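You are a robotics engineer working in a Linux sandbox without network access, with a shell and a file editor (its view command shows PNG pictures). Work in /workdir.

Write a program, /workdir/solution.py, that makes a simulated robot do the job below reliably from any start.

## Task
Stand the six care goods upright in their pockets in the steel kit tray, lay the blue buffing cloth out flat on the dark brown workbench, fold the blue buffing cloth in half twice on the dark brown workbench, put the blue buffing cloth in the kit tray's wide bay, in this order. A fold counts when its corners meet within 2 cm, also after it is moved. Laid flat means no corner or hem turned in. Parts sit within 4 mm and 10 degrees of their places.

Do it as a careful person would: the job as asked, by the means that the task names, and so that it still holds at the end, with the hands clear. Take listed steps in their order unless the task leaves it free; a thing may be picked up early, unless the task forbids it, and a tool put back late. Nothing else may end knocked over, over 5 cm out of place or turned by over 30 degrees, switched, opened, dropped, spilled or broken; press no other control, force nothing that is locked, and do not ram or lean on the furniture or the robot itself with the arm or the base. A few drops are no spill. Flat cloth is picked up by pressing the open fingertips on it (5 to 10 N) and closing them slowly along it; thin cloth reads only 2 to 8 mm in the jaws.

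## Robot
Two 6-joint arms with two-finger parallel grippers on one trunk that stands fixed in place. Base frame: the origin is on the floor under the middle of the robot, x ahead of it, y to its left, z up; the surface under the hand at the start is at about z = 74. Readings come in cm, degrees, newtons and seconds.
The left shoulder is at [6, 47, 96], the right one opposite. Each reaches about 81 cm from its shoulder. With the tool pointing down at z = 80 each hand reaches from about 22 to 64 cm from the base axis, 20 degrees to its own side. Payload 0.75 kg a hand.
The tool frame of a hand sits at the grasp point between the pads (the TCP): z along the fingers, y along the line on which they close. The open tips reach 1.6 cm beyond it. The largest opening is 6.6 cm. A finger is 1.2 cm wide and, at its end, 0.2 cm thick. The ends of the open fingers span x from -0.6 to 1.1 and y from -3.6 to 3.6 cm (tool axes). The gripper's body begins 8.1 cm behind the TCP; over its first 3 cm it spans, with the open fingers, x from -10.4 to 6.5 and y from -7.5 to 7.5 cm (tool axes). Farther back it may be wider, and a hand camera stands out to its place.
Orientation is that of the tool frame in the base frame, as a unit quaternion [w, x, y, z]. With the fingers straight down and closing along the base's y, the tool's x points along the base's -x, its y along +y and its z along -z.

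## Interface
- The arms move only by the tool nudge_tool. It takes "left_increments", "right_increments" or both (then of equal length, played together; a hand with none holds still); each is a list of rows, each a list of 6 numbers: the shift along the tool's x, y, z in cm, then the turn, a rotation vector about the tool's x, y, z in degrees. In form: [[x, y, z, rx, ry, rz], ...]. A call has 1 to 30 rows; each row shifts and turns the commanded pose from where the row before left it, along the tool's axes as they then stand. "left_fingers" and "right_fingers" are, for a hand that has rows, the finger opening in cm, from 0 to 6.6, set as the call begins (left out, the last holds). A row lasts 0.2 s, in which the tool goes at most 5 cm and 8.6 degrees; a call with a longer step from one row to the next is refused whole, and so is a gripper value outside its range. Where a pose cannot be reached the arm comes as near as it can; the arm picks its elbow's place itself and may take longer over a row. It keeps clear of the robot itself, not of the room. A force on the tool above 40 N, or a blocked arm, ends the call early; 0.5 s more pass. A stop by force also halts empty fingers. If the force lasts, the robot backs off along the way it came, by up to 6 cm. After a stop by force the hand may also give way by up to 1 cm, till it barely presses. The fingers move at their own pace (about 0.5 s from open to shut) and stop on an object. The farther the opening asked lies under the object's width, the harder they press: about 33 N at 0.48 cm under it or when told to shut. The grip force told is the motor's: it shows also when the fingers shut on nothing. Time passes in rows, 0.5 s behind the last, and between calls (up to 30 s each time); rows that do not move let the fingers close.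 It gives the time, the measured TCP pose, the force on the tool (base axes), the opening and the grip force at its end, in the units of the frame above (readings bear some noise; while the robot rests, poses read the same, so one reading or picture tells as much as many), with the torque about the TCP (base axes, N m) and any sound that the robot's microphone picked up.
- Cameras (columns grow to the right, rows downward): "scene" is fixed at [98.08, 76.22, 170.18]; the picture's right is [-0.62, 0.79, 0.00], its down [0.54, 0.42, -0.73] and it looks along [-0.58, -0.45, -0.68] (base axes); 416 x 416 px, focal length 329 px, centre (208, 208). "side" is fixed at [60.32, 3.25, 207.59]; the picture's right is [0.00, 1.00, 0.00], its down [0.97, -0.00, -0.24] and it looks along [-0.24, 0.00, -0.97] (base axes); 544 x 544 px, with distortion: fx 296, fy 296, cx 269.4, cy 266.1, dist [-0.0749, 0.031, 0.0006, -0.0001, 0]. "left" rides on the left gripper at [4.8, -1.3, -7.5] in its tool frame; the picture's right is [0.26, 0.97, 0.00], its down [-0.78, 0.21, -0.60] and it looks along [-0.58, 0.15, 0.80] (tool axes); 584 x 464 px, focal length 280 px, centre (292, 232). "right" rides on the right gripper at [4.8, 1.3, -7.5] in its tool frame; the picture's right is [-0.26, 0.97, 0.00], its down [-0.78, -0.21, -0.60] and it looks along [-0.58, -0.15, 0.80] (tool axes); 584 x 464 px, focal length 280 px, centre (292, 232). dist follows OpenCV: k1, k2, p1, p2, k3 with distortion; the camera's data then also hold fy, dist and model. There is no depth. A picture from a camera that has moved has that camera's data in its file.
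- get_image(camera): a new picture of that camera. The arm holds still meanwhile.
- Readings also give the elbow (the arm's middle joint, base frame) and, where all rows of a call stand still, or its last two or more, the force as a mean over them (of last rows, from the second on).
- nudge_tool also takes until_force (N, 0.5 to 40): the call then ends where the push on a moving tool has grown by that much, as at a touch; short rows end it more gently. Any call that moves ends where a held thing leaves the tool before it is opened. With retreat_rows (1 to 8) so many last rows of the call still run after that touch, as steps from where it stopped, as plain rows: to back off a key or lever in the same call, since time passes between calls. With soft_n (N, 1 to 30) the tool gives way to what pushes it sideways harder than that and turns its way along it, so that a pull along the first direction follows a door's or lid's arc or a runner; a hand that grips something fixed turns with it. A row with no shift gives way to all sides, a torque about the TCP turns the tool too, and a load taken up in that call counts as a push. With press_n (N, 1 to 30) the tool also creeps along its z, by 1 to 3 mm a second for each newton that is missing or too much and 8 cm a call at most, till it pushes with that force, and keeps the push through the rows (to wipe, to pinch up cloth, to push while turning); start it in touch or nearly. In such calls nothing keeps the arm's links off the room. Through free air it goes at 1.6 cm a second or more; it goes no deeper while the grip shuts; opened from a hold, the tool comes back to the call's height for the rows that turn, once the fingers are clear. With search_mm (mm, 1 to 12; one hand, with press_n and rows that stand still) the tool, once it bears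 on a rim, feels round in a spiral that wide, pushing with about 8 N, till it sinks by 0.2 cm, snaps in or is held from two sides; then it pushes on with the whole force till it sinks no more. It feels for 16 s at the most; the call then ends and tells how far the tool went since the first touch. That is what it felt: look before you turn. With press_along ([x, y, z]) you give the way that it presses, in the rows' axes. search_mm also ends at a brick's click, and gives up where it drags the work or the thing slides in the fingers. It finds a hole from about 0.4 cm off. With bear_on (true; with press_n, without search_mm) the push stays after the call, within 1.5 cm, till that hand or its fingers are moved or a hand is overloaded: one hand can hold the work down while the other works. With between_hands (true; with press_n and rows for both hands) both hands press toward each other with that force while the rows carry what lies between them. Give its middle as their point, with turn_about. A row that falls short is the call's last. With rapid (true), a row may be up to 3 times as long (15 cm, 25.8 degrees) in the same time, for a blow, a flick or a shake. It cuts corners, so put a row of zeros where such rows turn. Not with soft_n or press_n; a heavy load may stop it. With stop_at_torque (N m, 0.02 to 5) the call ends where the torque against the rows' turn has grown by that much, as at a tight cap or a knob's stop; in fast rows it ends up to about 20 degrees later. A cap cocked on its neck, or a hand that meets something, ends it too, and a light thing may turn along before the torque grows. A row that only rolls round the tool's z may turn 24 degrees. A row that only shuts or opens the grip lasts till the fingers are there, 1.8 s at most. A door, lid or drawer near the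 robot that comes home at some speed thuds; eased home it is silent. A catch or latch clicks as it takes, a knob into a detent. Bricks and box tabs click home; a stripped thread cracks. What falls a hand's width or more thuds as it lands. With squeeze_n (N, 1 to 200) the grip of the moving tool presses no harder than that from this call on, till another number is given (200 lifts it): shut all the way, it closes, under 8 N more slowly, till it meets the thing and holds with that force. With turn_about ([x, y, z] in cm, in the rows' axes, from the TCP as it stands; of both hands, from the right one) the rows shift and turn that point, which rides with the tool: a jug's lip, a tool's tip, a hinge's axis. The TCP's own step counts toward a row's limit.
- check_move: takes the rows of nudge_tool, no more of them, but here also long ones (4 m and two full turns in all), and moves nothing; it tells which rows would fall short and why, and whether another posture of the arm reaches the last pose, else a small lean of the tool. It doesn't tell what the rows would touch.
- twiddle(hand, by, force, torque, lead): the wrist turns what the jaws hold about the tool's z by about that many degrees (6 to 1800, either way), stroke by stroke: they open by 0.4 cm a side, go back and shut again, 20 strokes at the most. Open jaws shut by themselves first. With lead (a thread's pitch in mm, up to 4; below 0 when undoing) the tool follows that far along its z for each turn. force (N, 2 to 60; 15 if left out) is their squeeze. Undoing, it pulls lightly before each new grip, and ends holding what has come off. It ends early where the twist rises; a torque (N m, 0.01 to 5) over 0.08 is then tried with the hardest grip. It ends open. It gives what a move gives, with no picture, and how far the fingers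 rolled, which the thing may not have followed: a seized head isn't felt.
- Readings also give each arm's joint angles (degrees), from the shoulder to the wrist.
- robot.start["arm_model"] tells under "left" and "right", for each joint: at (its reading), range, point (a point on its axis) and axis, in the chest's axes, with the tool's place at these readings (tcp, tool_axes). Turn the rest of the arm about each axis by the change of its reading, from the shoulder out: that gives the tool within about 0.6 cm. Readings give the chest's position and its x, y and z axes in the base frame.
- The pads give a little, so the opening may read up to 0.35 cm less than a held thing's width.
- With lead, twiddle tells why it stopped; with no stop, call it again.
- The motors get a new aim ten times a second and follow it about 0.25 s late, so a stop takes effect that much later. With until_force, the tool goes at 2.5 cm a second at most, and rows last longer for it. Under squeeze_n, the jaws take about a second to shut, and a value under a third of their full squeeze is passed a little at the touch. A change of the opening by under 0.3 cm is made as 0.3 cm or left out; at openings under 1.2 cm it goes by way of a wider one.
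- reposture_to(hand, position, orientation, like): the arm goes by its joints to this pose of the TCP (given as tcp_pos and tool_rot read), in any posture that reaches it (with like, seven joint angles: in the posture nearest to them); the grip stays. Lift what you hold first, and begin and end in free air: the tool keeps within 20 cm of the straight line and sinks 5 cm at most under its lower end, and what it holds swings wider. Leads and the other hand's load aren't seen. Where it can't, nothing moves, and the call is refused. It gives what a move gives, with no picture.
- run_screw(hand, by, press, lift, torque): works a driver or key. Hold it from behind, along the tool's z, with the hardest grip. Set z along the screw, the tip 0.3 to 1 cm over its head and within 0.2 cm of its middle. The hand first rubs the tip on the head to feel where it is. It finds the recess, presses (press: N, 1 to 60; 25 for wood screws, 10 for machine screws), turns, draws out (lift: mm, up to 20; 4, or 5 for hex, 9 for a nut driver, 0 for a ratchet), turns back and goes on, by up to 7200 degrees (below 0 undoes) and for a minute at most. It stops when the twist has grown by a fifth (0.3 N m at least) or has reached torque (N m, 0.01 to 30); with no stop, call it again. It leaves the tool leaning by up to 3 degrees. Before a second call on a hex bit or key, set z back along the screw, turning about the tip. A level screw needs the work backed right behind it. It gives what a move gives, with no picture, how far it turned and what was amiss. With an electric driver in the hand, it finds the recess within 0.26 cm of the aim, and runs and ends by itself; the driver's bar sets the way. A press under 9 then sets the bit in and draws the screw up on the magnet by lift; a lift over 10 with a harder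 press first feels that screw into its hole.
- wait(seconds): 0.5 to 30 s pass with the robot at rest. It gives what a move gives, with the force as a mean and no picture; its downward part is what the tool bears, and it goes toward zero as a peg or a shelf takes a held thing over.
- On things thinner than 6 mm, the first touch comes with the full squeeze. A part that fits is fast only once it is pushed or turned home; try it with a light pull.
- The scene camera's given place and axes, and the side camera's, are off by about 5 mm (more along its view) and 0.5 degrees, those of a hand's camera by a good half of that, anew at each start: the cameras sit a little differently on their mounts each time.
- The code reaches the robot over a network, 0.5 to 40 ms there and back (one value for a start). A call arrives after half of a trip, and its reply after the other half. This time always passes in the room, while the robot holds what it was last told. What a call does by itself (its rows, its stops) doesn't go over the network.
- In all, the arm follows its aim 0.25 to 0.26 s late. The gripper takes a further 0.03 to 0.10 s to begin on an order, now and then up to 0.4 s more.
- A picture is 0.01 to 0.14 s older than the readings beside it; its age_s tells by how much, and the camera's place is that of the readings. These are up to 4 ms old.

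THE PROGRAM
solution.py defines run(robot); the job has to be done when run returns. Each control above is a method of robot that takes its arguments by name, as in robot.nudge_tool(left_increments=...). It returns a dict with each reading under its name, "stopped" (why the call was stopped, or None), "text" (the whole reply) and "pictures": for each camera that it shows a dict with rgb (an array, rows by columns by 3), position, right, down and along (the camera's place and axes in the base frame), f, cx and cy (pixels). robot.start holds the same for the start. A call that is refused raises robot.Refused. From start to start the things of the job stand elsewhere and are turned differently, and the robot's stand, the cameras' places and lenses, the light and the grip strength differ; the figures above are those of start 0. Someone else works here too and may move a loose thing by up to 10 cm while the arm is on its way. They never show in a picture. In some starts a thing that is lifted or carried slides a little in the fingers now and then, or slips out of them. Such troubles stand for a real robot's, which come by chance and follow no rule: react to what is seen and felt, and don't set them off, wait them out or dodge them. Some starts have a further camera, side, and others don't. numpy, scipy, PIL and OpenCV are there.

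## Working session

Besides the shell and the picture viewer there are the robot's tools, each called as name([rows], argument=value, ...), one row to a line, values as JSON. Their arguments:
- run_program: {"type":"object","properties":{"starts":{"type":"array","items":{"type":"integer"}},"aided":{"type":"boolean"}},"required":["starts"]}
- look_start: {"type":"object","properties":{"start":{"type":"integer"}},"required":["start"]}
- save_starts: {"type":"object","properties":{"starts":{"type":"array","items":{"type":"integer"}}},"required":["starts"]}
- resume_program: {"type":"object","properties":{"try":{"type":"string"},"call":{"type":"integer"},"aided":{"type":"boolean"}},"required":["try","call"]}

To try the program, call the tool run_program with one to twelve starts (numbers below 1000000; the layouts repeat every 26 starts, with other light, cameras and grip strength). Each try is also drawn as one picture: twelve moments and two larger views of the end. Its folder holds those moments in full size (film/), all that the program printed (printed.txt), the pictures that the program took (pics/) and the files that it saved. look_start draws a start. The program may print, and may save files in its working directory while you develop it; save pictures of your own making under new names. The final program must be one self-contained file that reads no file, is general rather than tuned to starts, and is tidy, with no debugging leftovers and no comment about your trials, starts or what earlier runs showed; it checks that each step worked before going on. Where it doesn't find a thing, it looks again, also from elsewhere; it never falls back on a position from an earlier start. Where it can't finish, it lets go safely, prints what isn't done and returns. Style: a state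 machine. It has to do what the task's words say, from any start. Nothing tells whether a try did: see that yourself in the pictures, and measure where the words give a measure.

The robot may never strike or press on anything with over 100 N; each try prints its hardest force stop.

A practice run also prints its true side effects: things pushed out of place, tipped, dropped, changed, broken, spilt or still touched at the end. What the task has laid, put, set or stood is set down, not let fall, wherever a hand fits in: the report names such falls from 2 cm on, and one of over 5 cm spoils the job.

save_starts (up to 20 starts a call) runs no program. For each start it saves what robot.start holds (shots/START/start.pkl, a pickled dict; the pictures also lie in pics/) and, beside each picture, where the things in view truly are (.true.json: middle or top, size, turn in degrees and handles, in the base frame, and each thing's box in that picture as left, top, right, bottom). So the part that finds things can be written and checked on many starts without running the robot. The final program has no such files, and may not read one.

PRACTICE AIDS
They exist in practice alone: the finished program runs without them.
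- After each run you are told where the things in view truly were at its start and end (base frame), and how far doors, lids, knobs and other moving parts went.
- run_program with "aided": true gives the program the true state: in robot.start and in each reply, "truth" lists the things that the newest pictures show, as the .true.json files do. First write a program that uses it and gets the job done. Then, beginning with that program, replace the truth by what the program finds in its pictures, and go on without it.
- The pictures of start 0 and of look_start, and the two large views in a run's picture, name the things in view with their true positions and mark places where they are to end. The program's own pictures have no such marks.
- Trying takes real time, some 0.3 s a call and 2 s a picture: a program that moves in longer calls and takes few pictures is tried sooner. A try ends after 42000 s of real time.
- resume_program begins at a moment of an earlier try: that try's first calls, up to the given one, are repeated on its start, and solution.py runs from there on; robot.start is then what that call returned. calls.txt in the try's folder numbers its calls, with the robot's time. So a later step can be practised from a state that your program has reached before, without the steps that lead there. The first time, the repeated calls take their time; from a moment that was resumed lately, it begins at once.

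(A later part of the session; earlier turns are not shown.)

run_program(starts=[315,316,317,318,319,320,321,322,323,324], aided=true)

```text
start 315: the program ran to its end; ended at 2237 s after 1246 calls; force stops 0; side effects: none; picture: runs/218_start315/film.png
truly, at the start (base frame, cm): steel kit tray middle [41.6, 50.3, 75.4], turned 177.0 degrees; polish bottle middle [72.2, 30.2, 78.4], turned -132.0 degrees; wax jar middle [66.9, 23.3, 76.0], turned -173.0 degrees; buffing bar middle [62.7, 61.3, 77.1], turned 64.0 degrees; buffing bar middle [54.7, 25.8, 77.1], turned 13.0 degrees; scouring block middle [67.2, 43.8, 76.3], turned -131.0 degrees; hand brush middle [61.5, 32.6, 76.5], turned -6.0 degrees; blue buffing cloth middle [41.3, 8.2, 76.2], its own corners [[43.1, 2.5, 74.2], [51.8, 2.3, 74.1], [44.2, 1.3, 76.5], [34.8, 19.5, 75.3]], 21% lying open; dark brown workbench top [60.0, -10.5, 74.0], turned -90.0 degrees; kit tray's wide bay top [38.1, 50.5, 74.4], turned 177.0 degrees
truly, at the end (base frame, cm): steel kit tray middle [41.6, 50.3, 75.4], turned 177.0 degrees; polish bottle middle [72.2, 30.2, 78.4], turned -132.0 degrees; wax jar middle [66.9, 23.3, 76.0], turned -173.0 degrees; buffing bar middle [62.7, 61.3, 77.1], turned 64.0 degrees; buffing bar middle [54.7, 25.8, 77.1], turned 13.0 degrees; scouring block middle [67.2, 43.8, 76.3], turned -131.0 degrees; hand brush middle [61.5, 32.6, 76.5], turned -6.0 degrees; blue buffing cloth middle [48.1, 0.2, 74.9], its own corners [[51.7, -19.5, 74.5], [33.0, -8.9, 74.1], [58.2, 14.8, 75.4], [60.4, 13.3, 74.3]], 43% lying open; dark brown workbench top [60.0, -10.5, 74.0], turned -90.0 degrees; kit tray's wide bay top [38.1, 50.5, 74.4], turned 177.0 degrees

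start 316: the program ran to its end; ended at 2183 s after 1035 calls; force stops 0; side effects: none; picture: runs/218_start316/film.png
truly, at the start (base frame, cm): steel kit tray middle [36.5, 26.9, 75.4], turned 171.0 degrees; polish bottle middle [72.1, 38.9, 78.4], turned 49.0 degrees; wax jar middle [57.9, -3.3, 76.0], turned -121.0 degrees; buffing bar middle [63.3, 8.3, 77.1], turned 146.0 degrees; buffing bar middle [64.4, 23.3, 77.1], turned -13.0 degrees; scouring block middle [63.7, 30.5, 76.3], turned -6.0 degrees; hand brush middle [45.3, -1.0, 76.5], turned -90.0 degrees; blue buffing cloth middle [38.3, -13.0, 76.7], its own corners [[39.1, -19.2, 74.2], [46.4, -22.2, 75.9], [42.6, -19.2, 79.4], [29.1, -5.1, 74.1]], 18% lying open; dark brown workbench top [55.0, -35.5, 74.0], turned -90.0 degrees; kit tray's wide bay top [33.1, 27.4, 74.4], turned 171.0 degrees; washer middle [65.8, -39.7, 76.0], turned -90.0 degrees
truly, at the end (base frame, cm): steel kit tray middle [36.5, 26.9, 75.4], turned 171.0 degrees; polish bottle middle [72.1, 38.9, 78.4], turned 49.0 degrees; wax jar middle [57.9, -3.3, 76.0], turned -121.0 degrees; buffing bar middle [63.3, 8.3, 77.1], turned 146.0 degrees; buffing bar middle [64.4, 23.3, 77.1], turned -13.0 degrees; scouring block middle [63.7, 30.5, 76.3], turned -6.0 degrees; hand brush middle [45.3, -1.0, 76.5], turned -90.0 degrees; blue buffing cloth middle [33.2, -28.9, 75.1], its own corners [[38.5, -24.9, 74.1], [34.9, -5.1, 74.5], [27.4, -36.1, 76.2], [34.4, -48.3, 74.1]], 48% lying open; dark brown workbench top [55.0, -35.5, 74.0], turned -90.0 degrees; kit tray's wide bay top [33.1, 27.4, 74.4], turned 171.0 degrees; polishing cloth middle [54.3, -73.2, 74.1], its own corners [[45.4, -66.0,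 74.1], [47.1, -81.7, 74.1], [62.8, -80.2, 74.1], [61.1, -64.6, 74.1]], 100% lying open

start 317: the program ran to its end; ended at 2610 s after 1539 calls; force stops 0; side effects: none; picture: runs/218_start317/film.png
truly, at the start (base frame, cm): steel kit tray middle [43.8, 53.0, 75.4], turned -93.0 degrees; polish bottle middle [76.5, 36.4, 78.4], turned -153.0 degrees; wax jar middle [58.7, 26.1, 76.0], turned -94.0 degrees; buffing bar middle [69.9, 54.2, 77.1], turned -132.0 degrees; buffing bar middle [62.5, 51.3, 77.1], turned -34.0 degrees; scouring block middle [77.9, 61.0, 76.3], turned 30.0 degrees; hand brush middle [67.5, 22.7, 76.5], turned 42.0 degrees; blue buffing cloth middle [46.8, 13.0, 76.6], its own corners [[50.1, 6.7, 74.2], [58.0, 8.9, 74.1], [51.5, 8.3, 76.3], [35.4, 19.1, 74.1]], 19% lying open; dark brown workbench top [65.0, -10.5, 74.0], turned -90.0 degrees; kit tray's wide bay top [43.6, 49.5, 74.4], turned -93.0 degrees
truly, at the end (base frame, cm): steel kit tray middle [43.8, 53.0, 75.4], turned -93.0 degrees; polish bottle middle [76.5, 36.4, 78.4], turned -153.0 degrees; wax jar middle [58.7, 26.1, 76.0], turned -94.0 degrees; buffing bar middle [69.9, 54.2, 77.1], turned -132.0 degrees; buffing bar middle [62.5, 51.3, 77.1], turned -34.0 degrees; scouring block middle [77.9, 61.0, 76.3], turned 30.0 degrees; hand brush middle [67.5, 22.7, 76.5], turned 42.0 degrees; blue buffing cloth middle [35.7, -22.4, 74.2], its own corners [[47.4, -39.6, 74.1], [47.1, -39.8, 74.1], [36.5, -1.3, 74.1], [37.1, -2.8, 76.0]], 50% lying open; dark brown workbench top [65.0, -10.5, 74.0], turned -90.0 degrees; kit tray's wide bay top [43.6, 49.5, 74.4], turned -93.0 degrees
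The four corners lie within 4.3 cm.

start 318: the program ran to its end; ended at 2163 s after 1165 calls; force stops 0; side effects: none; picture: runs/218_start318/film.png
truly, at the start (base frame, cm): steel kit tray middle [32.5, 26.0, 75.4], turned -88.0 degrees; polish bottle middle [59.3, 33.5, 78.4], turned 20.0 degrees; wax jar middle [62.5, 14.6, 76.0], turned -26.0 degrees; buffing bar middle [53.2, 23.7, 77.1], turned 8.0 degrees; buffing bar middle [68.0, -13.7, 77.1], turned -146.0 degrees; scouring block middle [61.7, 4.6, 76.3], turned -14.0 degrees; hand brush middle [47.1, 4.9, 76.5], turned -51.0 degrees; blue buffing cloth middle [33.1, -14.3, 76.7], its own corners [[33.2, -21.0, 74.2], [43.2, -19.6, 74.1], [33.2, -22.4, 77.0], [26.3, -8.8, 74.1]], 16% lying open; dark brown workbench top [55.0, -35.5, 74.0], turned -90.0 degrees; kit tray's wide bay top [32.7, 22.5, 74.4], turned -88.0 degrees; washer middle [65.8, -39.7, 76.0], turned -90.0 degrees; sleeve nut middle [67.8, -37.5, 76.3], turned 36.0 degrees; blind rivet middle [69.0, -35.1, 76.3], turned -117.0 degrees; sleeve nut middle [69.6, -36.7, 76.4], turned -83.0 degrees; washer middle [68.0, -41.3, 76.8], turned -90.0 degrees; sleeve nut middle [71.8, -35.6, 76.3], turned -16.0 degrees
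truly, at the end (base frame, cm): steel kit tray middle [32.5, 26.0, 75.4], turned -88.0 degrees; polish bottle middle [59.3, 33.5, 78.4], turned 20.0 degrees; wax jar middle [62.5, 14.6, 76.0], turned -26.0 degrees; buffing bar middle [53.2, 23.7, 77.1], turned 8.0 degrees; buffing bar middle [68.0, -13.7, 77.1], turned -146.0 degrees; scouring block middle [61.7, 4.6, 76.3], turned -14.0 degrees; hand brush middle [47.1, 4.9, 76.5], turned -51.0 degrees; blue buffing cloth middle [30.9, -17.3, 74.3], its own corners [[40.3, -2.5, 74.1], [24.5, -3.2, 74.2], [25.7, -38.0, 75.0], [45.2, -34.5, 75.2]], 76% lying open; dark brown workbench top [55.0, -35.5, 74.0], turned -90.0 degrees; kit tray's wide bay top [32.7, 22.5, 74.4], turned -88.0 degrees; polishing cloth middle [54.3, -73.2, 74.1], its own corners [[45.4, -66.0, 74.2], [47.1, -81.7, 74.1], [62.8, -80.2, 74.1], [61.1, -64.6, 74.1]], 100% lying open

start 319: the program ran to its end; ended at 2127 s after 1128 calls; force stops 0; side effects: none; picture: runs/218_start319/film.png
truly, at the start (base frame, cm): steel kit tray middle [35.0, 27.9, 75.4], turned -92.0 degrees; polish bottle middle [57.7, 21.4, 78.4], turned -4.0 degrees; wax jar middle [65.7, 22.5, 76.0], turned -96.0 degrees; buffing bar middle [58.8, 30.7, 77.1], turned 55.0 degrees; buffing bar middle [58.3, 36.2, 77.1], turned 122.0 degrees; scouring block middle [53.2, 10.3, 76.3], turned 162.0 degrees; hand brush middle [45.3, 5.1, 76.5], turned 120.0 degrees; blue buffing cloth middle [41.9, -12.7, 76.6], its own corners [[42.3, -18.6, 74.1], [52.3, -20.7, 74.1], [43.9, -18.9, 76.9], [34.3, -8.2, 74.1]], 18% lying open; dark brown workbench top [55.0, -35.5, 74.0], turned -90.0 degrees; kit tray's wide bay top [34.9, 24.4,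 74.4], turned -92.0 degrees
truly, at the end (base frame, cm): steel kit tray middle [35.0, 27.9, 75.4], turned -92.0 degrees; polish bottle middle [57.7, 21.4, 78.4], turned -4.0 degrees; wax jar middle [65.7, 22.5, 76.0], turned -96.0 degrees; buffing bar middle [58.8, 30.7, 77.1], turned 55.0 degrees; buffing bar middle [58.3, 36.2, 77.1], turned 122.0 degrees; scouring block middle [53.2, 10.3, 76.3], turned 162.0 degrees; hand brush middle [45.2, 5.4, 76.5], turned 120.0 degrees; blue buffing cloth middle [32.0, -20.8, 74.5], its own corners [[43.9, -40.6, 74.9], [26.5, -34.5, 75.5], [17.6, -4.5, 76.1], [45.2, -1.6, 74.6]], 82% lying open; dark brown workbench top [55.0, -35.5, 74.0], turned -90.0 degrees; kit tray's wide bay top [34.9, 24.4, 74.4], turned -92.0 degrees; polishing cloth middle [54.3, -73.2, 74.1], its own corners [[45.4, -66.0, 74.2], [47.1, -81.6, 74.1], [62.8, -80.2, 74.1], [61.1, -64.6, 74.1]], 100% lying open

start 320: the program ran to its end; ended at 2549 s after 1418 calls; force stops 0; side effects: none; picture: runs/218_start320/film.png
truly, at the start (base frame, cm): steel kit tray middle [37.6, 47.5, 75.4], turned -89.0 degrees; polish bottle middle [54.3, 23.2, 78.4], turned 166.0 degrees; wax jar middle [55.6, 37.6, 76.0], turned 89.0 degrees; buffing bar middle [53.6, 65.0, 77.1], turned 12.0 degrees; buffing bar middle [55.9, 50.7, 77.1], turned -41.0 degrees; scouring block middle [70.3, 45.2, 76.3], turned 179.0 degrees; hand brush middle [70.1, 21.1, 76.5], turned -117.0 degrees; blue buffing cloth middle [37.8, 14.9, 76.3], its own corners [[40.1, 8.5, 74.2], [49.2, 8.1, 74.1], [39.8, 8.2, 77.2], [29.9, 25.4, 74.1]], 20% lying open; dark brown workbench top [60.0, -10.5, 74.0], turned -90.0 degrees; kit tray's wide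 bay top [37.7, 44.0, 74.4], turned -89.0 degrees
truly, at the end (base frame, cm): steel kit tray middle [37.6, 47.5, 75.4], turned -89.0 degrees; polish bottle middle [54.3, 23.2, 78.4], turned 166.0 degrees; wax jar middle [55.6, 37.6, 76.0], turned 89.0 degrees; buffing bar middle [53.6, 65.0, 77.1], turned 12.0 degrees; buffing bar middle [55.9, 50.7, 77.1], turned -41.0 degrees; scouring block middle [70.3, 45.2, 76.3], turned 179.0 degrees; hand brush middle [70.1, 21.1, 76.5], turned -117.0 degrees; blue buffing cloth middle [36.6, -0.3, 74.7], its own corners [[29.0, -22.1, 74.2], [47.3, -12.9, 74.6], [28.5, 18.8, 74.5], [24.3, 15.5, 74.1]], 59% lying open; dark brown workbench top [60.0, -10.5, 74.0], turned -90.0 degrees; kit tray's wide bay top [37.7, 44.0, 74.4], turned -89.0 degrees
truly, parts that move: spray bottle trigger turns from 0 (shut) to 20 (open) degrees: -0 at the start, -0 to -0 on the way, -0 at the end

start 321: the program ran to its end; ended at 1546 s after 785 calls; force stops 0; side effects: none; picture: runs/218_start321/film.png
truly, at the start (base frame, cm): steel kit tray middle [37.7, 30.6, 75.4], turned -90.0 degrees; polish bottle middle [58.1, 51.8, 78.4], turned -51.0 degrees; wax jar middle [66.2, 19.2, 76.0], turned 170.0 degrees; buffing bar middle [59.6, 37.8, 77.1], turned -96.0 degrees; buffing bar middle [75.8, 47.4, 77.1], turned 123.0 degrees; scouring block middle [58.9, 43.6, 76.3], turned 135.0 degrees; hand brush middle [54.4, 17.9, 76.5], turned -58.0 degrees; blue buffing cloth middle [44.3, -0.5, 76.3], its own corners [[46.8, -5.8, 74.1], [55.5, -4.8, 74.1], [48.4, -5.9, 78.7], [31.8, 4.2, 74.1]], 21% lying open; dark brown workbench top [60.0, -20.5, 74.0], turned -90.0 degrees; kit tray's wide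 bay top [37.7, 27.1, 74.4], turned -90.0 degrees; sleeve nut middle [88.9, 34.0, 93.5], turned -90.0 degrees; washer middle [89.9, 34.0, 93.0], turned -90.0 degrees; sleeve nut middle [88.9, 34.0, 82.7], turned -90.0 degrees
truly, at the end (base frame, cm): steel kit tray middle [37.7, 30.6, 75.4], turned -90.0 degrees; polish bottle middle [58.1, 51.8, 78.4], turned -51.0 degrees; wax jar middle [66.2, 19.2, 76.0], turned 170.0 degrees; buffing bar middle [59.6, 37.8, 77.1], turned -96.0 degrees; buffing bar middle [75.8, 47.4, 77.1], turned 123.0 degrees; scouring block middle [58.9, 43.6, 76.3], turned 135.0 degrees; hand brush middle [54.4, 17.9, 76.5], turned -58.0 degrees; blue buffing cloth middle [37.8, 28.3, 74.9], its own corners [[46.9, 34.5, 74.5], [46.7, 35.3, 74.6], [48.3, 34.9, 74.6], [47.5, 34.5, 76.0]], 26% lying open; dark brown workbench top [60.0, -20.5, 74.0], turned -90.0 degrees; kit tray's wide bay top [37.7, 27.1, 74.4], turned -90.0 degrees
The four corners lie within 1.9 cm.
The four corners lie within 0.9 cm.

start 322: the program ran to its end; ended at 1970 s after 1128 calls; force stops 1, the hardest at 46 N; side effects: none; picture: runs/218_start322/film.png
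truly, at the start (base frame, cm): steel kit tray middle [33.7, 24.3, 75.4], turned -86.0 degrees; polish bottle middle [62.6, 36.0, 78.4], turned 123.0 degrees; wax jar middle [55.0, 25.8, 76.0], turned -177.0 degrees; buffing bar middle [66.9, 20.2, 77.1], turned -32.0 degrees; buffing bar middle [51.4, 8.5, 77.1], turned 94.0 degrees; scouring block middle [58.1, 12.3, 76.3], turned -23.0 degrees; hand brush middle [56.8, -13.2, 76.5], turned 113.0 degrees; blue buffing cloth middle [36.9, -16.9, 76.0], its own corners [[39.4, -21.9, 74.1], [48.5, -25.0, 74.1], [41.8, -23.3, 75.7], [26.9, -8.7, 74.4]], 21% lying open; dark brown workbench top [55.0, -35.5, 74.0], turned -90.0 degrees; kit tray's wide bay top [33.9, 20.8, 74.4], turned -86.0 degrees
truly, at the end (base frame, cm): steel kit tray middle [33.7, 24.3, 75.4], turned -86.0 degrees; polish bottle middle [62.6, 36.0, 78.4], turned 123.0 degrees; wax jar middle [55.0, 25.8, 76.0], turned -177.0 degrees; buffing bar middle [66.9, 20.2, 77.1], turned -32.0 degrees; buffing bar middle [51.4, 8.5, 77.1], turned 94.0 degrees; scouring block middle [58.1, 12.3, 76.3], turned -23.0 degrees; hand brush middle [56.8, -13.2, 76.5], turned 113.0 degrees; blue buffing cloth middle [47.0, -20.4, 74.4], its own corners [[34.6, -32.8, 74.1], [50.9, -44.3, 74.1], [33.7, -10.3, 74.3], [50.8, 1.6, 74.1]], 53% lying open; dark brown workbench top [55.0, -35.5, 74.0], turned -90.0 degrees; kit tray's wide bay top [33.9, 20.8, 74.4], turned -86.0 degrees

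start 323: the program ran to its end; ended at 2151 s after 981 calls; force stops 1, the hardest at 41 N; side effects: none; picture: runs/218_start323/film.png
truly, at the start (base frame, cm): steel kit tray middle [35.2, 26.6, 75.4], turned 89.0 degrees; polish bottle middle [55.7, 31.2, 78.4], turned -7.0 degrees; wax jar middle [73.6, 27.3, 76.0], turned 126.0 degrees; buffing bar middle [56.3, 37.1, 77.1], turned -38.0 degrees; buffing bar middle [56.0, -4.4, 77.1], turned 176.0 degrees; scouring block middle [71.3, 12.1, 76.3], turned -107.0 degrees; hand brush middle [48.9, -3.8, 76.5], turned 165.0 degrees; blue buffing cloth middle [33.3, -7.9, 76.3], its own corners [[33.4, -14.1, 74.1], [41.2, -18.3, 74.3], [36.6, -11.7, 79.5], [24.8, 1.3, 74.1]], 20% lying open; dark brown workbench top [55.0, -35.5, 74.0], turned -90.0 degrees; kit tray's wide bay top [35.3, 30.1, 74.4], turned 89.0 degrees
truly, at the end (base frame, cm): steel kit tray middle [35.2, 26.6, 75.4], turned 89.0 degrees; polish bottle middle [55.7, 31.2, 78.4], turned -7.0 degrees; wax jar middle [73.6, 27.3, 76.0], turned 126.0 degrees; buffing bar middle [56.3, 37.1, 77.1], turned -38.0 degrees; buffing bar middle [56.0, -4.4, 77.1], turned 176.0 degrees; scouring block middle [71.3, 12.1, 76.3], turned -107.0 degrees; hand brush middle [48.9, -3.8, 76.5], turned 165.0 degrees; blue buffing cloth middle [33.4, -10.9, 74.9], its own corners [[21.9, -30.6, 75.0], [32.4, -17.3, 75.0], [31.3, 6.5, 75.4], [34.5, -9.2, 74.3]], 38% lying open; dark brown workbench top [55.0, -35.5, 74.0], turned -90.0 degrees; kit tray's wide bay top [35.3, 30.1, 74.4], turned 89.0 degrees

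start 324: the program ran to its end; ended at 2393 s after 1358 calls; force stops 0; side effects: none; picture: runs/218_start324/film.png
truly, at the start (base frame, cm): steel kit tray middle [42.7, 53.8, 75.4], turned 178.0 degrees; polish bottle middle [65.7, 52.1, 78.4], turned 144.0 degrees; wax jar middle [55.4, 26.3, 76.0], turned -40.0 degrees; buffing bar middle [60.6, 62.2, 77.1], turned 110.0 degrees; buffing bar middle [72.5, 29.5, 77.1], turned 23.0 degrees; scouring block middle [58.8, 15.4, 76.3], turned -26.0 degrees; hand brush middle [75.3, 36.9, 76.5], turned -147.0 degrees; blue buffing cloth middle [40.2, 12.0, 76.5], its own corners [[42.5, 6.4, 74.1], [52.0, 7.4, 74.1], [44.3, 7.2, 77.4], [29.4, 20.2, 74.1]], 19% lying open; dark brown workbench top [60.0, -10.5, 74.0], turned -90.0 degrees; kit tray's wide bay top [39.2, 53.9, 74.4], turned 178.0 degrees; washer middle [70.8, -14.7, 76.0], turned -90.0 degrees
truly, at the end (base frame, cm): steel kit tray middle [42.7, 53.8, 75.4], turned 178.0 degrees; polish bottle middle [65.7, 52.1, 78.4], turned 144.0 degrees; wax jar middle [55.4, 26.3, 76.0], turned -40.0 degrees; buffing bar middle [60.6, 62.2, 77.1], turned 110.0 degrees; buffing bar middle [72.5, 29.5, 77.1], turned 23.0 degrees; scouring block middle [58.8, 15.4, 76.3], turned -26.0 degrees; hand brush middle [75.3, 36.9, 76.5], turned -147.0 degrees; blue buffing cloth middle [34.7, -8.0, 74.0], its own corners [[21.1, -28.0, 72.7], [49.9, -26.7, 74.1], [48.3, 11.7, 74.5], [21.2, 10.8, 71.5]], 93% lying open; dark brown workbench top [60.0, -10.5, 74.0], turned -90.0 degrees; kit tray's wide bay top [39.2, 53.9, 74.4], turned 178.0 degrees
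The four corners lie within 1.9 cm.
The four corners lie within 1.8 cm.
```

```bash
cd /workdir; ls stop.flag 2>&1; awk 'NR%10==1' watch.txt; for d in runs/218_*; do echo "$d $(grep -h ' real ' $d/out.txt | cut -d']' -f2) $(grep -h STATE $d/out.txt | awk '{print $4}' | sort | uniq -c | awk '{printf "%s=%s ",$2,$1}' | sed 's/[a-z_]*=1 /&/g' | grep -oE '(spread|pull|turn_over|wipe|groom|fold_once|fold_again|stow|check_bay|back_off)=[0-9]+' | tr '\n' ' ')"; done; cat tl.py | head -30
```

```text
ls: cannot access 'stop.flag': No such file or directory
runs/218_start315  real 4292.909160375595 began Mon Jan  4 04:10:43 2027 cpu 95.940909477 MB 375 back_off=2 fold_again=2 fold_once=3 groom=4 pull=4 spread=21 turn_over=1 wipe=2 
runs/218_start316  real 4390.134286403656 began Mon Jan  4 04:10:15 2027 cpu 263.794875768 MB 385 back_off=2 pull=41 spread=41 
runs/218_start317  real 4610.075088024139 began Mon Jan  4 04:10:16 2027 cpu 87.816475578 MB 361 back_off=4 fold_again=5 fold_once=3 groom=5 pull=5 spread=20 turn_over=2 
runs/218_start318  real 4333.27526307106 began Mon Jan  4 04:10:15 2027 cpu 133.598712528 MB 375 back_off=4 groom=4 pull=4 spread=21 turn_over=3 wipe=5 
runs/218_start319  real 4469.775493860245 began Mon Jan  4 04:10:16 2027 cpu 161.883366602 MB 389 back_off=2 fold_again=1 fold_once=1 groom=2 pull=5 spread=25 turn_over=1 wipe=2 
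runs/218_start320  real 4287.823321819305 began Mon Jan  4 04:10:40 2027 cpu 91.679731847 MB 389 fold_again=5 fold_once=5 groom=7 pull=2 spread=16 turn_over=2 
runs/218_start321  real 2542.9993324279785 began Mon Jan  4 04:10:42 2027 cpu 491.277125514 MB 355 back_off=96 check_bay=1 fold_again=1 fold_once=1 groom=1 pull=99 spread=101 stow=2 
runs/218_start322  real 4298.744647502899 began Mon Jan  4 04:10:45 2027 cpu 117.599073045 MB 388 back_off=3 pull=5 spread=29 
runs/218_start323  real 4363.079486608505 began Mon Jan  4 04:10:16 2027 cpu 339.169114216 MB 374 pull=41 spread=41 
runs/218_start324  real 4391.797731637955 began Mon Jan  4 04:10:16 2027 cpu 82.21264094 MB 391 back_off=3 check_bay=1 fold_again=2 fold_once=3 groom=6 pull=3 spread=15 stow=2 turn_over=3 wipe=3 
# tl.py RUN: compact timeline
import sys,glob,re
for d in sorted(glob.glob('runs/%s*'%sys.argv[1])):
    out=[]
    for l in open(d+'/out.txt',errors='ignore'):
        m=re.match(r'\[(\d+) (\d+)s\] +(.*)',l)
        if not m: continue
        n,t=m[1],m[3]
        if t.startswith('TRUE decide open'): w=t.split(); out.append('(%s)'%w[3][1:] if w[3]<'1' else '(1)')
        elif t.startswith('plan '): out.append('%s@%s'%(t.split()[-1],n))
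        elif t.startswith('PULL'): out.append('pull@'+n)
        elif t.startswith('KEPT chart_bench'): out.append('CLOTH@'+n)
        elif t.startswith('PLAN'): out.append(t.split()[1]+t.split()[2][0].upper())
        elif t.startswith('corner'): out.append(t.split()[-1][:3])
        elif t.startswith('TRUE groomed'): out.append('[flat %s]'%t.split()[3])
        elif t.startswith('FOLD1'): out.append('\n   F1@'+n+' way'+t.split()[-3])
        elif t.startswith('LAYERS'): out.append('%s %s%s/%s'%(t.split()[1],t.split(']')[1].split()[0],'F'*('FLAP' in t),t.split('max')[-1].split()[0] if 'max' in t else ''))
        elif t.startswith('shut'): out.append('shut'+t.split()[1])
        elif t.startswith(('RAKE','SLIDE')): out.append(t.split()[0]+'@'+n+(' '+t.split()[-1][:4])*(t[0]=='S'))
        elif t.startswith('NEAT'): out.append(t)
        elif t.startswith(('TRUE free','TRUE FINAL')): out.append('[true %s]'%t.split()[-1])
        elif t.startswith('STOW'): out.append('STOW@'+n)
        elif t.startswith('DRAG'): out.append('DRAG@'+n)
        elif t.startswith('BAY'): out.append(re.sub(' +',' ',t))
        elif t.startswith(('TROUBLE','STOPPED','REFUSED')): out.append('{%s:%s}'%(n,t[8:70]))
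        elif t.startswith(('END','real','TIME')): out.append(t[:50])
        if t.startswith('TRUE decide open') and 0.45<float(t.split()[3])<0.6 and 'F1' in ''.join(out[-2:]): out.append('g'+'/'.join(t.split('gaps')[1].strip(' [').split()[:2]))
    print('==',d[5:],' '.join(out))awk: fatal: cannot open file `watch.txt' for reading: No such file or directory
```

```bash
cd /workdir && for s in 316 321 323; do echo == $s; grep -h "TROUBLE" runs/218_start$s/out.txt | cut -d']' -f2- | cut -c1-70 | sort | uniq -c | sort -rn | head -5; done; python3 tl.py 218_start316 | cut -c1-1500; python3 tl.py 218_start323 | cut -c1-1500
```

```text
== 316
      2  TROUBLE cramped [ 41.9  -30.99  74.  ]
      2  TROUBLE cramped [ 37.  -29.2  74. ]
      2  TROUBLE calibrate_left the tray is not where it was seen
      1  TROUBLE cramped [ 45.95 -30.    74.  ]
      1  TROUBLE cramped [ 44.05 -31.87  74.  ]
== 321
     96  TROUBLE pull neither hand reaches the cloth
      1  TROUBLE stow the fingers, at 0.36 cm, do not hold all the layers
      1  TROUBLE cramped [ 43.11 -24.07  74.  ]
== 323
      2  TROUBLE cramped [ 39.18 -25.76  74.  ]
      2  TROUBLE cramped [ 32.36 -30.7   74.  ]
      2  TROUBLE cramped [ 31.92 -24.67  74.  ]
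      1  TROUBLE cramped [ 48.08 -31.3   74.  ]
      1  TROUBLE cramped [ 46.91 -34.5   74.  ]
== 218_start316 {25:calibrate_left the tray is not where it was seen} {47:calibrate_left the tray is not where it was seen} CLOTH@96 (.18) pull@119 (.44) {140:cramped [ 37.  -29.2  74. ]} {140:cramped [ 37.  -29.2  74. ]} pull@140 (.42) {159:cramped [ 34.15 -34.54  74.  ]} pull@159 (.36) {180:cramped [ 31.75 -37.49  74.  ]} pull@180 (.33) {199:cramped [ 31.2 -32.   74. ]} pull@199 (.38) {218:cramped [ 39.85 -34.41  74.  ]} pull@218 (.45) {238:cramped [ 41.9  -30.99  74.  ]} {238:cramped [ 41.9  -30.99  74.  ]} pull@238 (.39) {257:cramped [ 31.8  -31.95  74.  ]} pull@257 (.26) {280:cramped [ 36.39 -45.75  74.  ]} pull@280 (.53) {299:cramped [ 34.53 -22.06  74.  ]} pull@299 (.55) {319:cramped [ 30.12 -31.48  74.  ]} pull@319 (.59) {342:cramped [ 36.61 -38.6   74.  ]} pull@342 (.61) {363:cramped [ 40.73 -31.8   74.  ]} pull@363 (.6) {385:cramped [ 34.63 -34.52  74.  ]} pull@385 (.46) {406:cramped [ 30.09 -28.94  74.  ]} pull@406 (.43) {430:cramped [ 34.59 -18.14  74.  ]} pull@430 (.45) {450:cramped [ 33.93 -37.5   74.  ]} pull@450 (.4) {469:cramped [ 35.66 -27.56  74.  ]} pull@469 (.52) {492:cramped [ 44.05 -31.87  74.  ]} pull@492 (.58) {517:cramped [ 39.73 -32.32  74.  ]} pull@517 (.54) {539:cramped [ 37.64 -20.67  74.  ]} pull@539 (.49) {562:cramped [ 32.49 -25.87  74.  ]} pull@562 (.55) {587:cramped [ 45.95 -30.    74.  ]} pull@587 (.55) {612:cramped [ 37.6 -39.6  74. ]} pull@612 (.56) {636:cramped [ 43.47 -29.59  74.  ]} pull@636 (.58) {659:cramped [ 37.47 -22.91  74.  ]} p
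== 218_start323 CLOTH@41 (.2) pull@62 (.37) {84:cramped [ 33.11 -12.65  74.  ]} pull@84 (.51) {105:cramped [ 35.54 -17.94  74.  ]} pull@105 (.5) {126:cramped [ 31.92 -24.67  74.  ]} {126:cramped [ 31.92 -24.67  74.  ]} pull@126 (.51) {149:cramped [ 42.98 -19.94  74.  ]} pull@149 (.52) {176:cramped [ 32.3  -30.71  74.  ]} pull@176 (.47) {197:cramped [ 40.11 -27.91  74.  ]} pull@197 (.55) {218:cramped [ 41.48 -35.62  74.  ]} pull@218 (.46) {241:cramped [ 35.01 -33.82  74.  ]} pull@241 (.49) {264:cramped [ 37.34 -21.43  74.  ]} pull@264 (.59) {288:cramped [ 28.71 -16.33  74.  ]} pull@288 (.5) {309:cramped [ 36.   -28.56  74.  ]} pull@309 (.54) {332:cramped [ 46.91 -34.5   74.  ]} pull@332 (.49) {356:cramped [ 46.19 -33.58  74.  ]} pull@356 (.45) {375:cramped [ 33.87 -21.57  74.  ]} pull@375 (.57) {397:cramped [ 44.47 -32.77  74.  ]} pull@397 (.53) {417:cramped [ 33.49 -39.84  74.  ]} pull@417 (.52) {439:cramped [ 34.18 -39.5   74.  ]} pull@439 (.55) {463:cramped [ 39.42 -35.92  74.  ]} pull@463 (.57) {487:cramped [ 41.45 -27.54  74.  ]} pull@487 (.58) {509:cramped [ 41.11 -22.1   74.  ]} pull@509 (.59) {532:cramped [ 33.36 -14.98  74.  ]} pull@532 (.49) {555:cramped [ 35.4 -32.9  74. ]} pull@555 (.46) {578:cramped [ 33.11 -19.78  74.  ]} pull@578 (.53) {601:cramped [ 30.71 -33.08  74.  ]} pull@601 {608:nudge_tool stopped in row 1 (right hand): the force on the too} (.55) {627:cramped [ 30.   -25.07  74.  ]} pull@627 (.54) {648:cramped [ 37.27 -21.16  74.  ]} pull@648 (.54) {673:
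```

```bash
cd /workdir && python3 tl.py 218_start321 | sed 's/{[0-9]*:pull neither hand reaches the cloth} (.26) //g' | cut -c1-900; grep -n -m3 -A2 "TROUBLE pull" runs/218_start321/out.txt | cut -c1-200; grep -n "class Drawing" -A48 src/i_lay.py
```

```text
== 218_start321 CLOTH@41 (.21) pull@62 (.28) {82:cramped [ 43.11 -24.07  74.  ]} pull@82 (.44) ends@107 (.48) pull@143 (.38) hem@165 (.64) hem@204 (.95) [flat 0.95] (.95) 
   F1@313 way1 (.5) g0.6/0.7 before 0.3/0.6 before 0.3/0.5 before 0.3/0.7 before 0.4/0.6 shut0.26 laid 2.1/2.6 patted 1.9/2.4 (.26) STOW@411 shut0.36 {439:stow the fingers, at 0.36 cm, do not hold all the layers} (.26) STOW@448 shut0.36 [true 1.7] BAY beyond [-0.74 -1.48] laid 0.9/1.7 patted 0.9/1.8 (.26) {773:pull neither hand reaches the cloth} END 0 ['stand the brush in its pocket', 'stand the real 2542.9993324279785 began Mon Jan  4 04:10:42 
348:[488 892s] TROUBLE pull neither hand reaches the cloth
349-[488 892s]   why {'joints left': 96}
350-[488 892s] STATE back_off 1679
--
362:[491 898s] TROUBLE pull neither hand reaches the cloth
363-[491 898s]   why {'joints left': 96}
364-[491 898s] STATE back_off 1687
--
376:[494 905s] TROUBLE pull neither hand reaches the cloth
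377-[494 905s]   why {'joints left': 96}
378-[494 905s] STATE back_off 1696
196:class Drawing:
197-    """Plans how one hand draws the cloth out long across the bench."""
198-
199-    def __init__(self, world, arms):
200-        self.world, self.arms = world, arms
201-        self.berths = berths = Berths(world, 40.0, 22.0, 35.0, 90.0)
202-        berths.cost += sum(berths.reach(arm, 19 * arm.sign, 0, 4.0) for arm in arms)
203-        berths.mind_bin(-19, 0)
204-
205-    def lay_for(self, carry):
206-        berths, arm = self.berths, carry.arms[0]
207-        cost = berths.reach(arm, berths.start, 0, 1.0) + berths.reach(arm, berths.end, 0, 6.0, berths.left)
208-        spin = wrap(berths.yaw + 90 * (berths.way - 1) - heading(carry.line))
209-        return next((lay for lay in berths.best(cost + np.abs(spin) / 120, 8)
210-                     if carry.passable(self.world, high_lifting(carry, lay) + lay.lowering(carry, 0))), None)
211-
212-    def hold_for(self, sheet, places):
213-        """The first of the places near which a hand can take the cloth, and the carry that does; or None."""
214-        for place in places:
215-            near = sheet.outline[np.linalg.norm(sheet.outline - place, axis=1) < 10]
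216-            inward = unit((near - place).sum(0) + sheet.outline.mean(0) - place + vec(0.01, 0, 0))
217-            for arm in sorted(self.arms, key=lambda arm: norm(place - arm.shoulder)):
218-                for _, pinch in pinches_near(self.world, sheet, arm, place, inward)[:3]:
219-                    carry = Carry([pinch], pinch.point + 20 * inward)
220-                    if self.lay_for(carry):
221-                        return place, carry
222-        return None
223-
224-
225-def high_lifting(carry, lay):
226-    """Stations that lift the cloth straight up before they take it anywhere."""
227-    start = lay.station(carry, lay.start, lay.hang + 3, 0)
228-    return [vec(*carry.station[:2], BENCH + lay.hang + 8, 0, 0), start + vec(0, 0, 5, 0, 0), start]
229-
230-
231-def face_grips(world, arms, corner, inward, side, sizes, askews):
232-    """The face grips at a corner that the first of the arms has reach and room for, each with its joints when it is in."""
233-    arm = arms[0]
234-    for askew, stroker, facing in itertools.product(askews, arms, (90 * arm.sign, -90 * arm.sign)):
235-        grip = FaceGrip(world, arm, stroker, corner, inward, side, *sizes, facing, askew)
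236-        joints = grip.joints_when_in()
237-        if joints is not None:
238-            yield grip, joints
239-
240-
241-def folding_over(grip, corner):
242-    """The poses that roll a strip's raised end over and draw it onto the corner at the other end, and those that leave it.
243-
244-    The hand stays so low that the cloth to either side of it stands up instead of flopping over."""
```

```bash
cd /workdir && for s in 315 317 320 324; do python3 tl.py 218_start$s | sed 's/@[0-9]* (/(/g' | cut -c1-700; done
```

```text
== 218_start315 CLOTH(.21) pull(.37) ends(.53) hem@119 {133:nudge_tool stopped in row 17 (left hand): the held thing left } {135:spread stopped in row 17 (left hand): the held thing left the } (.46) ends(.49) hem(.73) hem(.96) [flat 0.97] (.97) over(.71) hem@339 {348:spread the cloth does not lie as it was seen} (.66) pull(.41) ends(.47) hem(.8) (.91) again@487 {495:nudge_tool stopped in row 3 (right hand): the held thing left } (.95) [flat 0.95] (.95) 
   F1@562 way1 (.5) g2./2.4 hem(.58) pull(.37) ends(.4) pull(.46) ends@714 {723:nudge_tool stopped in row 3 (right hand): the held thing left } (.48) hem(.94) (.94) [flat 0.96] (.96) 
   F1@865 way-1 (.5) g0.4/1.2 before 0.4/1.2 before 0.5/1.2 before 0.3/0.4 before 0.3/0.5 before 0.2/0.5 before 0.3/0.6 hem(.74) hem(.87) again(.99) [flat 1.0] (1) 
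   F1@1110 way-1 (.5) g0.6/2.4 before 0.7/2.4 before 0.8/2.6 before 0.2/0.6 before 0.3/0.6 before 0.4/0.6 before 0.2/0.6 hem(.43) TIME END 0 ['stand the brush in its pocket', 'stand the real 4292.909160375595 began Mon Jan  4 04:10:43 2
== 218_start317 CLOTH(.19) pull(.35) ends(.67) hem(.9) again(.94) [flat 0.98] (.98) over(.87) again@283 {300:spread the cloth has left the fingers} (.42) hem(.69) hem(.99) [flat 1.0] (1) 
   F1@413 way-1 (.51) g0.5/2.6 before 0.3/0.5 before 0.2/0.4 before 0.2/2.6 before 0.3/2.6 shut0.20 {495:fold_again the fingers, at 0.20 cm, do not hold all the layers} (.51) before 0.2/0.4 before 0.2/0.4 before 0.2/2.6 before 0.2/2.5 shut0.20 {550:fold_again the fingers, at 0.20 cm, do not hold all the layers} (.51) before 0.3/0.4 before 0.2/0.4 before 0.2/2.3 before 0.2/2.3 shut0.27 laid 1.4/3.6 patted 1.4/3.0 patted 1.2/2.9 patted 1.3/2.9 (.27) pull(.5) ends(.53) hem(.45) pull@742 {753:pull the right hand does not get hold of the cloth} (.36) pull(.3) ends(.43) hem@825 {835:nudge_tool stopped in row 3 (right hand): the held thing left } (.89) again(.98) [flat 0.98] (.98) over(.76) hem(.97
   F1@1102 way-1 (.51) g0.4/2.5 before 0.3/2.5 before 0.4/2.2 before 0.3/2.1 before 0.4/2.1 before 0.3/0.5 before 0.4/0.4 before 0.2/0.4 before 0.4/0.3 hem(.61) pull(.42) ends(.54) hem(.78) hem(.97) [flat 0.98] (.98) 
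   F1@1445 way-1 (.5) g0.4/2.8 before 1.0/2.8 before 0.8/2.8 before 0.6/2.4 before 0.7/2.5 TIME END 0 ['stand the brush in its pocket', 'stand the real 4610.075088024139 began Mon Jan  4 04:10:16 2
== 218_start320 CLOTH(.2) pull(.36) hem(.57) ends(.66) hem(.98) [flat 0.98] (.98) 
   F1@230 way1 (.5) g0.4/1.3 before 0.2/1.3 before 0.4/1.7 before 0.2/0.4 before 0.1/0.5 before 0.3/0.4 before 0.1/0.4 hem(.99) [flat 0.99] (.99) 
   F1@376 way1 (.51) g0.5/0.6 before 0.3/0.6 before 0.3/0.5 before 0.3/0.5 before 0.3/0.5 before 0.1/0.5 before 0.1/0.5 hem(.97) [flat 0.98] (.98) over(.95) again(1) [flat 1.0] (1) 
   F1@660 way-1 (.51) g1.2/1.5 before 1.5/1.5 before 1.5/1.5 before 0.8/1.2 before 0.8/1.1 before 0.7/1.0 before 0.8/1.1 hem(.54) pull(.32) ends(.53) hem(.95) [flat 0.95] (.95) over(.86) again(.99) [flat 0.99] (.99) 
   F1@1039 way1 (.51) g0.4/1. before 1.3/1.0 before 1.2/1.1 before 0.3/0.4 before 0.1/0.4 before 0.2/0.4 before 0.1/0.4 hem(.5) hem(.49) hem(.99) [flat 0.99] (.99) 
   F1@1279 way1 (.5) g0.5/0.6 before 0.4/0.5 before 0.4/0.5 before 0.3/0.6 before 0.2/0.6 before 0.1/0.6 before 0.1/0.6 hem(.59) TIME END 0 ['stand the brush in its pocket', 'stand the real 4287.823321819305 began Mon Jan  4 04:10:40 2
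== 218_start324 CLOTH(.19) pull(.43) hem(.69) hem(.98) [flat 0.98] (.98) 
   F1@196 way1 (.5) g0.7/2.1 before 0.4/2.1 before 0.4/2.1 before 0.5/0.7 before 0.4/0.7 shut0.25 laid 2.4/2.3 patted 1.9/2.3 (.26) STOW@293 shut0.34 {317:stow the fingers, at 0.34 cm, do not hold all the layers} (.26) STOW@326 shut0.42 [true 2.5] BAY beyond [-0.44 -1.64] laid 1.6/2.5 patted 1.8/2.3 (.25) pull(.34) ends(.56) hem(.86) (.8) over(.75) hem@536 {546:spread the cloth does not lie as it was seen} (.7) hem(.92) (.91) again(.99) [flat 0.97] (.97) 
   F1@698 way-1 (.5) g1./4.4 before 0.9/4.4 before 0.8/4.4 before 0.7/4.6 before 0.9/4.5 hem(.95) {874:groom the cloth does not lie as it was seen} (1) [flat 0.99] (.99) over(.84) again(.99) [flat 1.0] (1) 
   F1@1019 way1 (.52) g2.9/3. hem(.47) pull(.43) hem(.73) hem(.89) (.84) over(.73) hem(.95) [flat 0.93] (.93) TIME END 0 ['stand the brush in its pocket', 'stand the real 4391.797731637955 began Mon Jan  4 04:10:16 2
```

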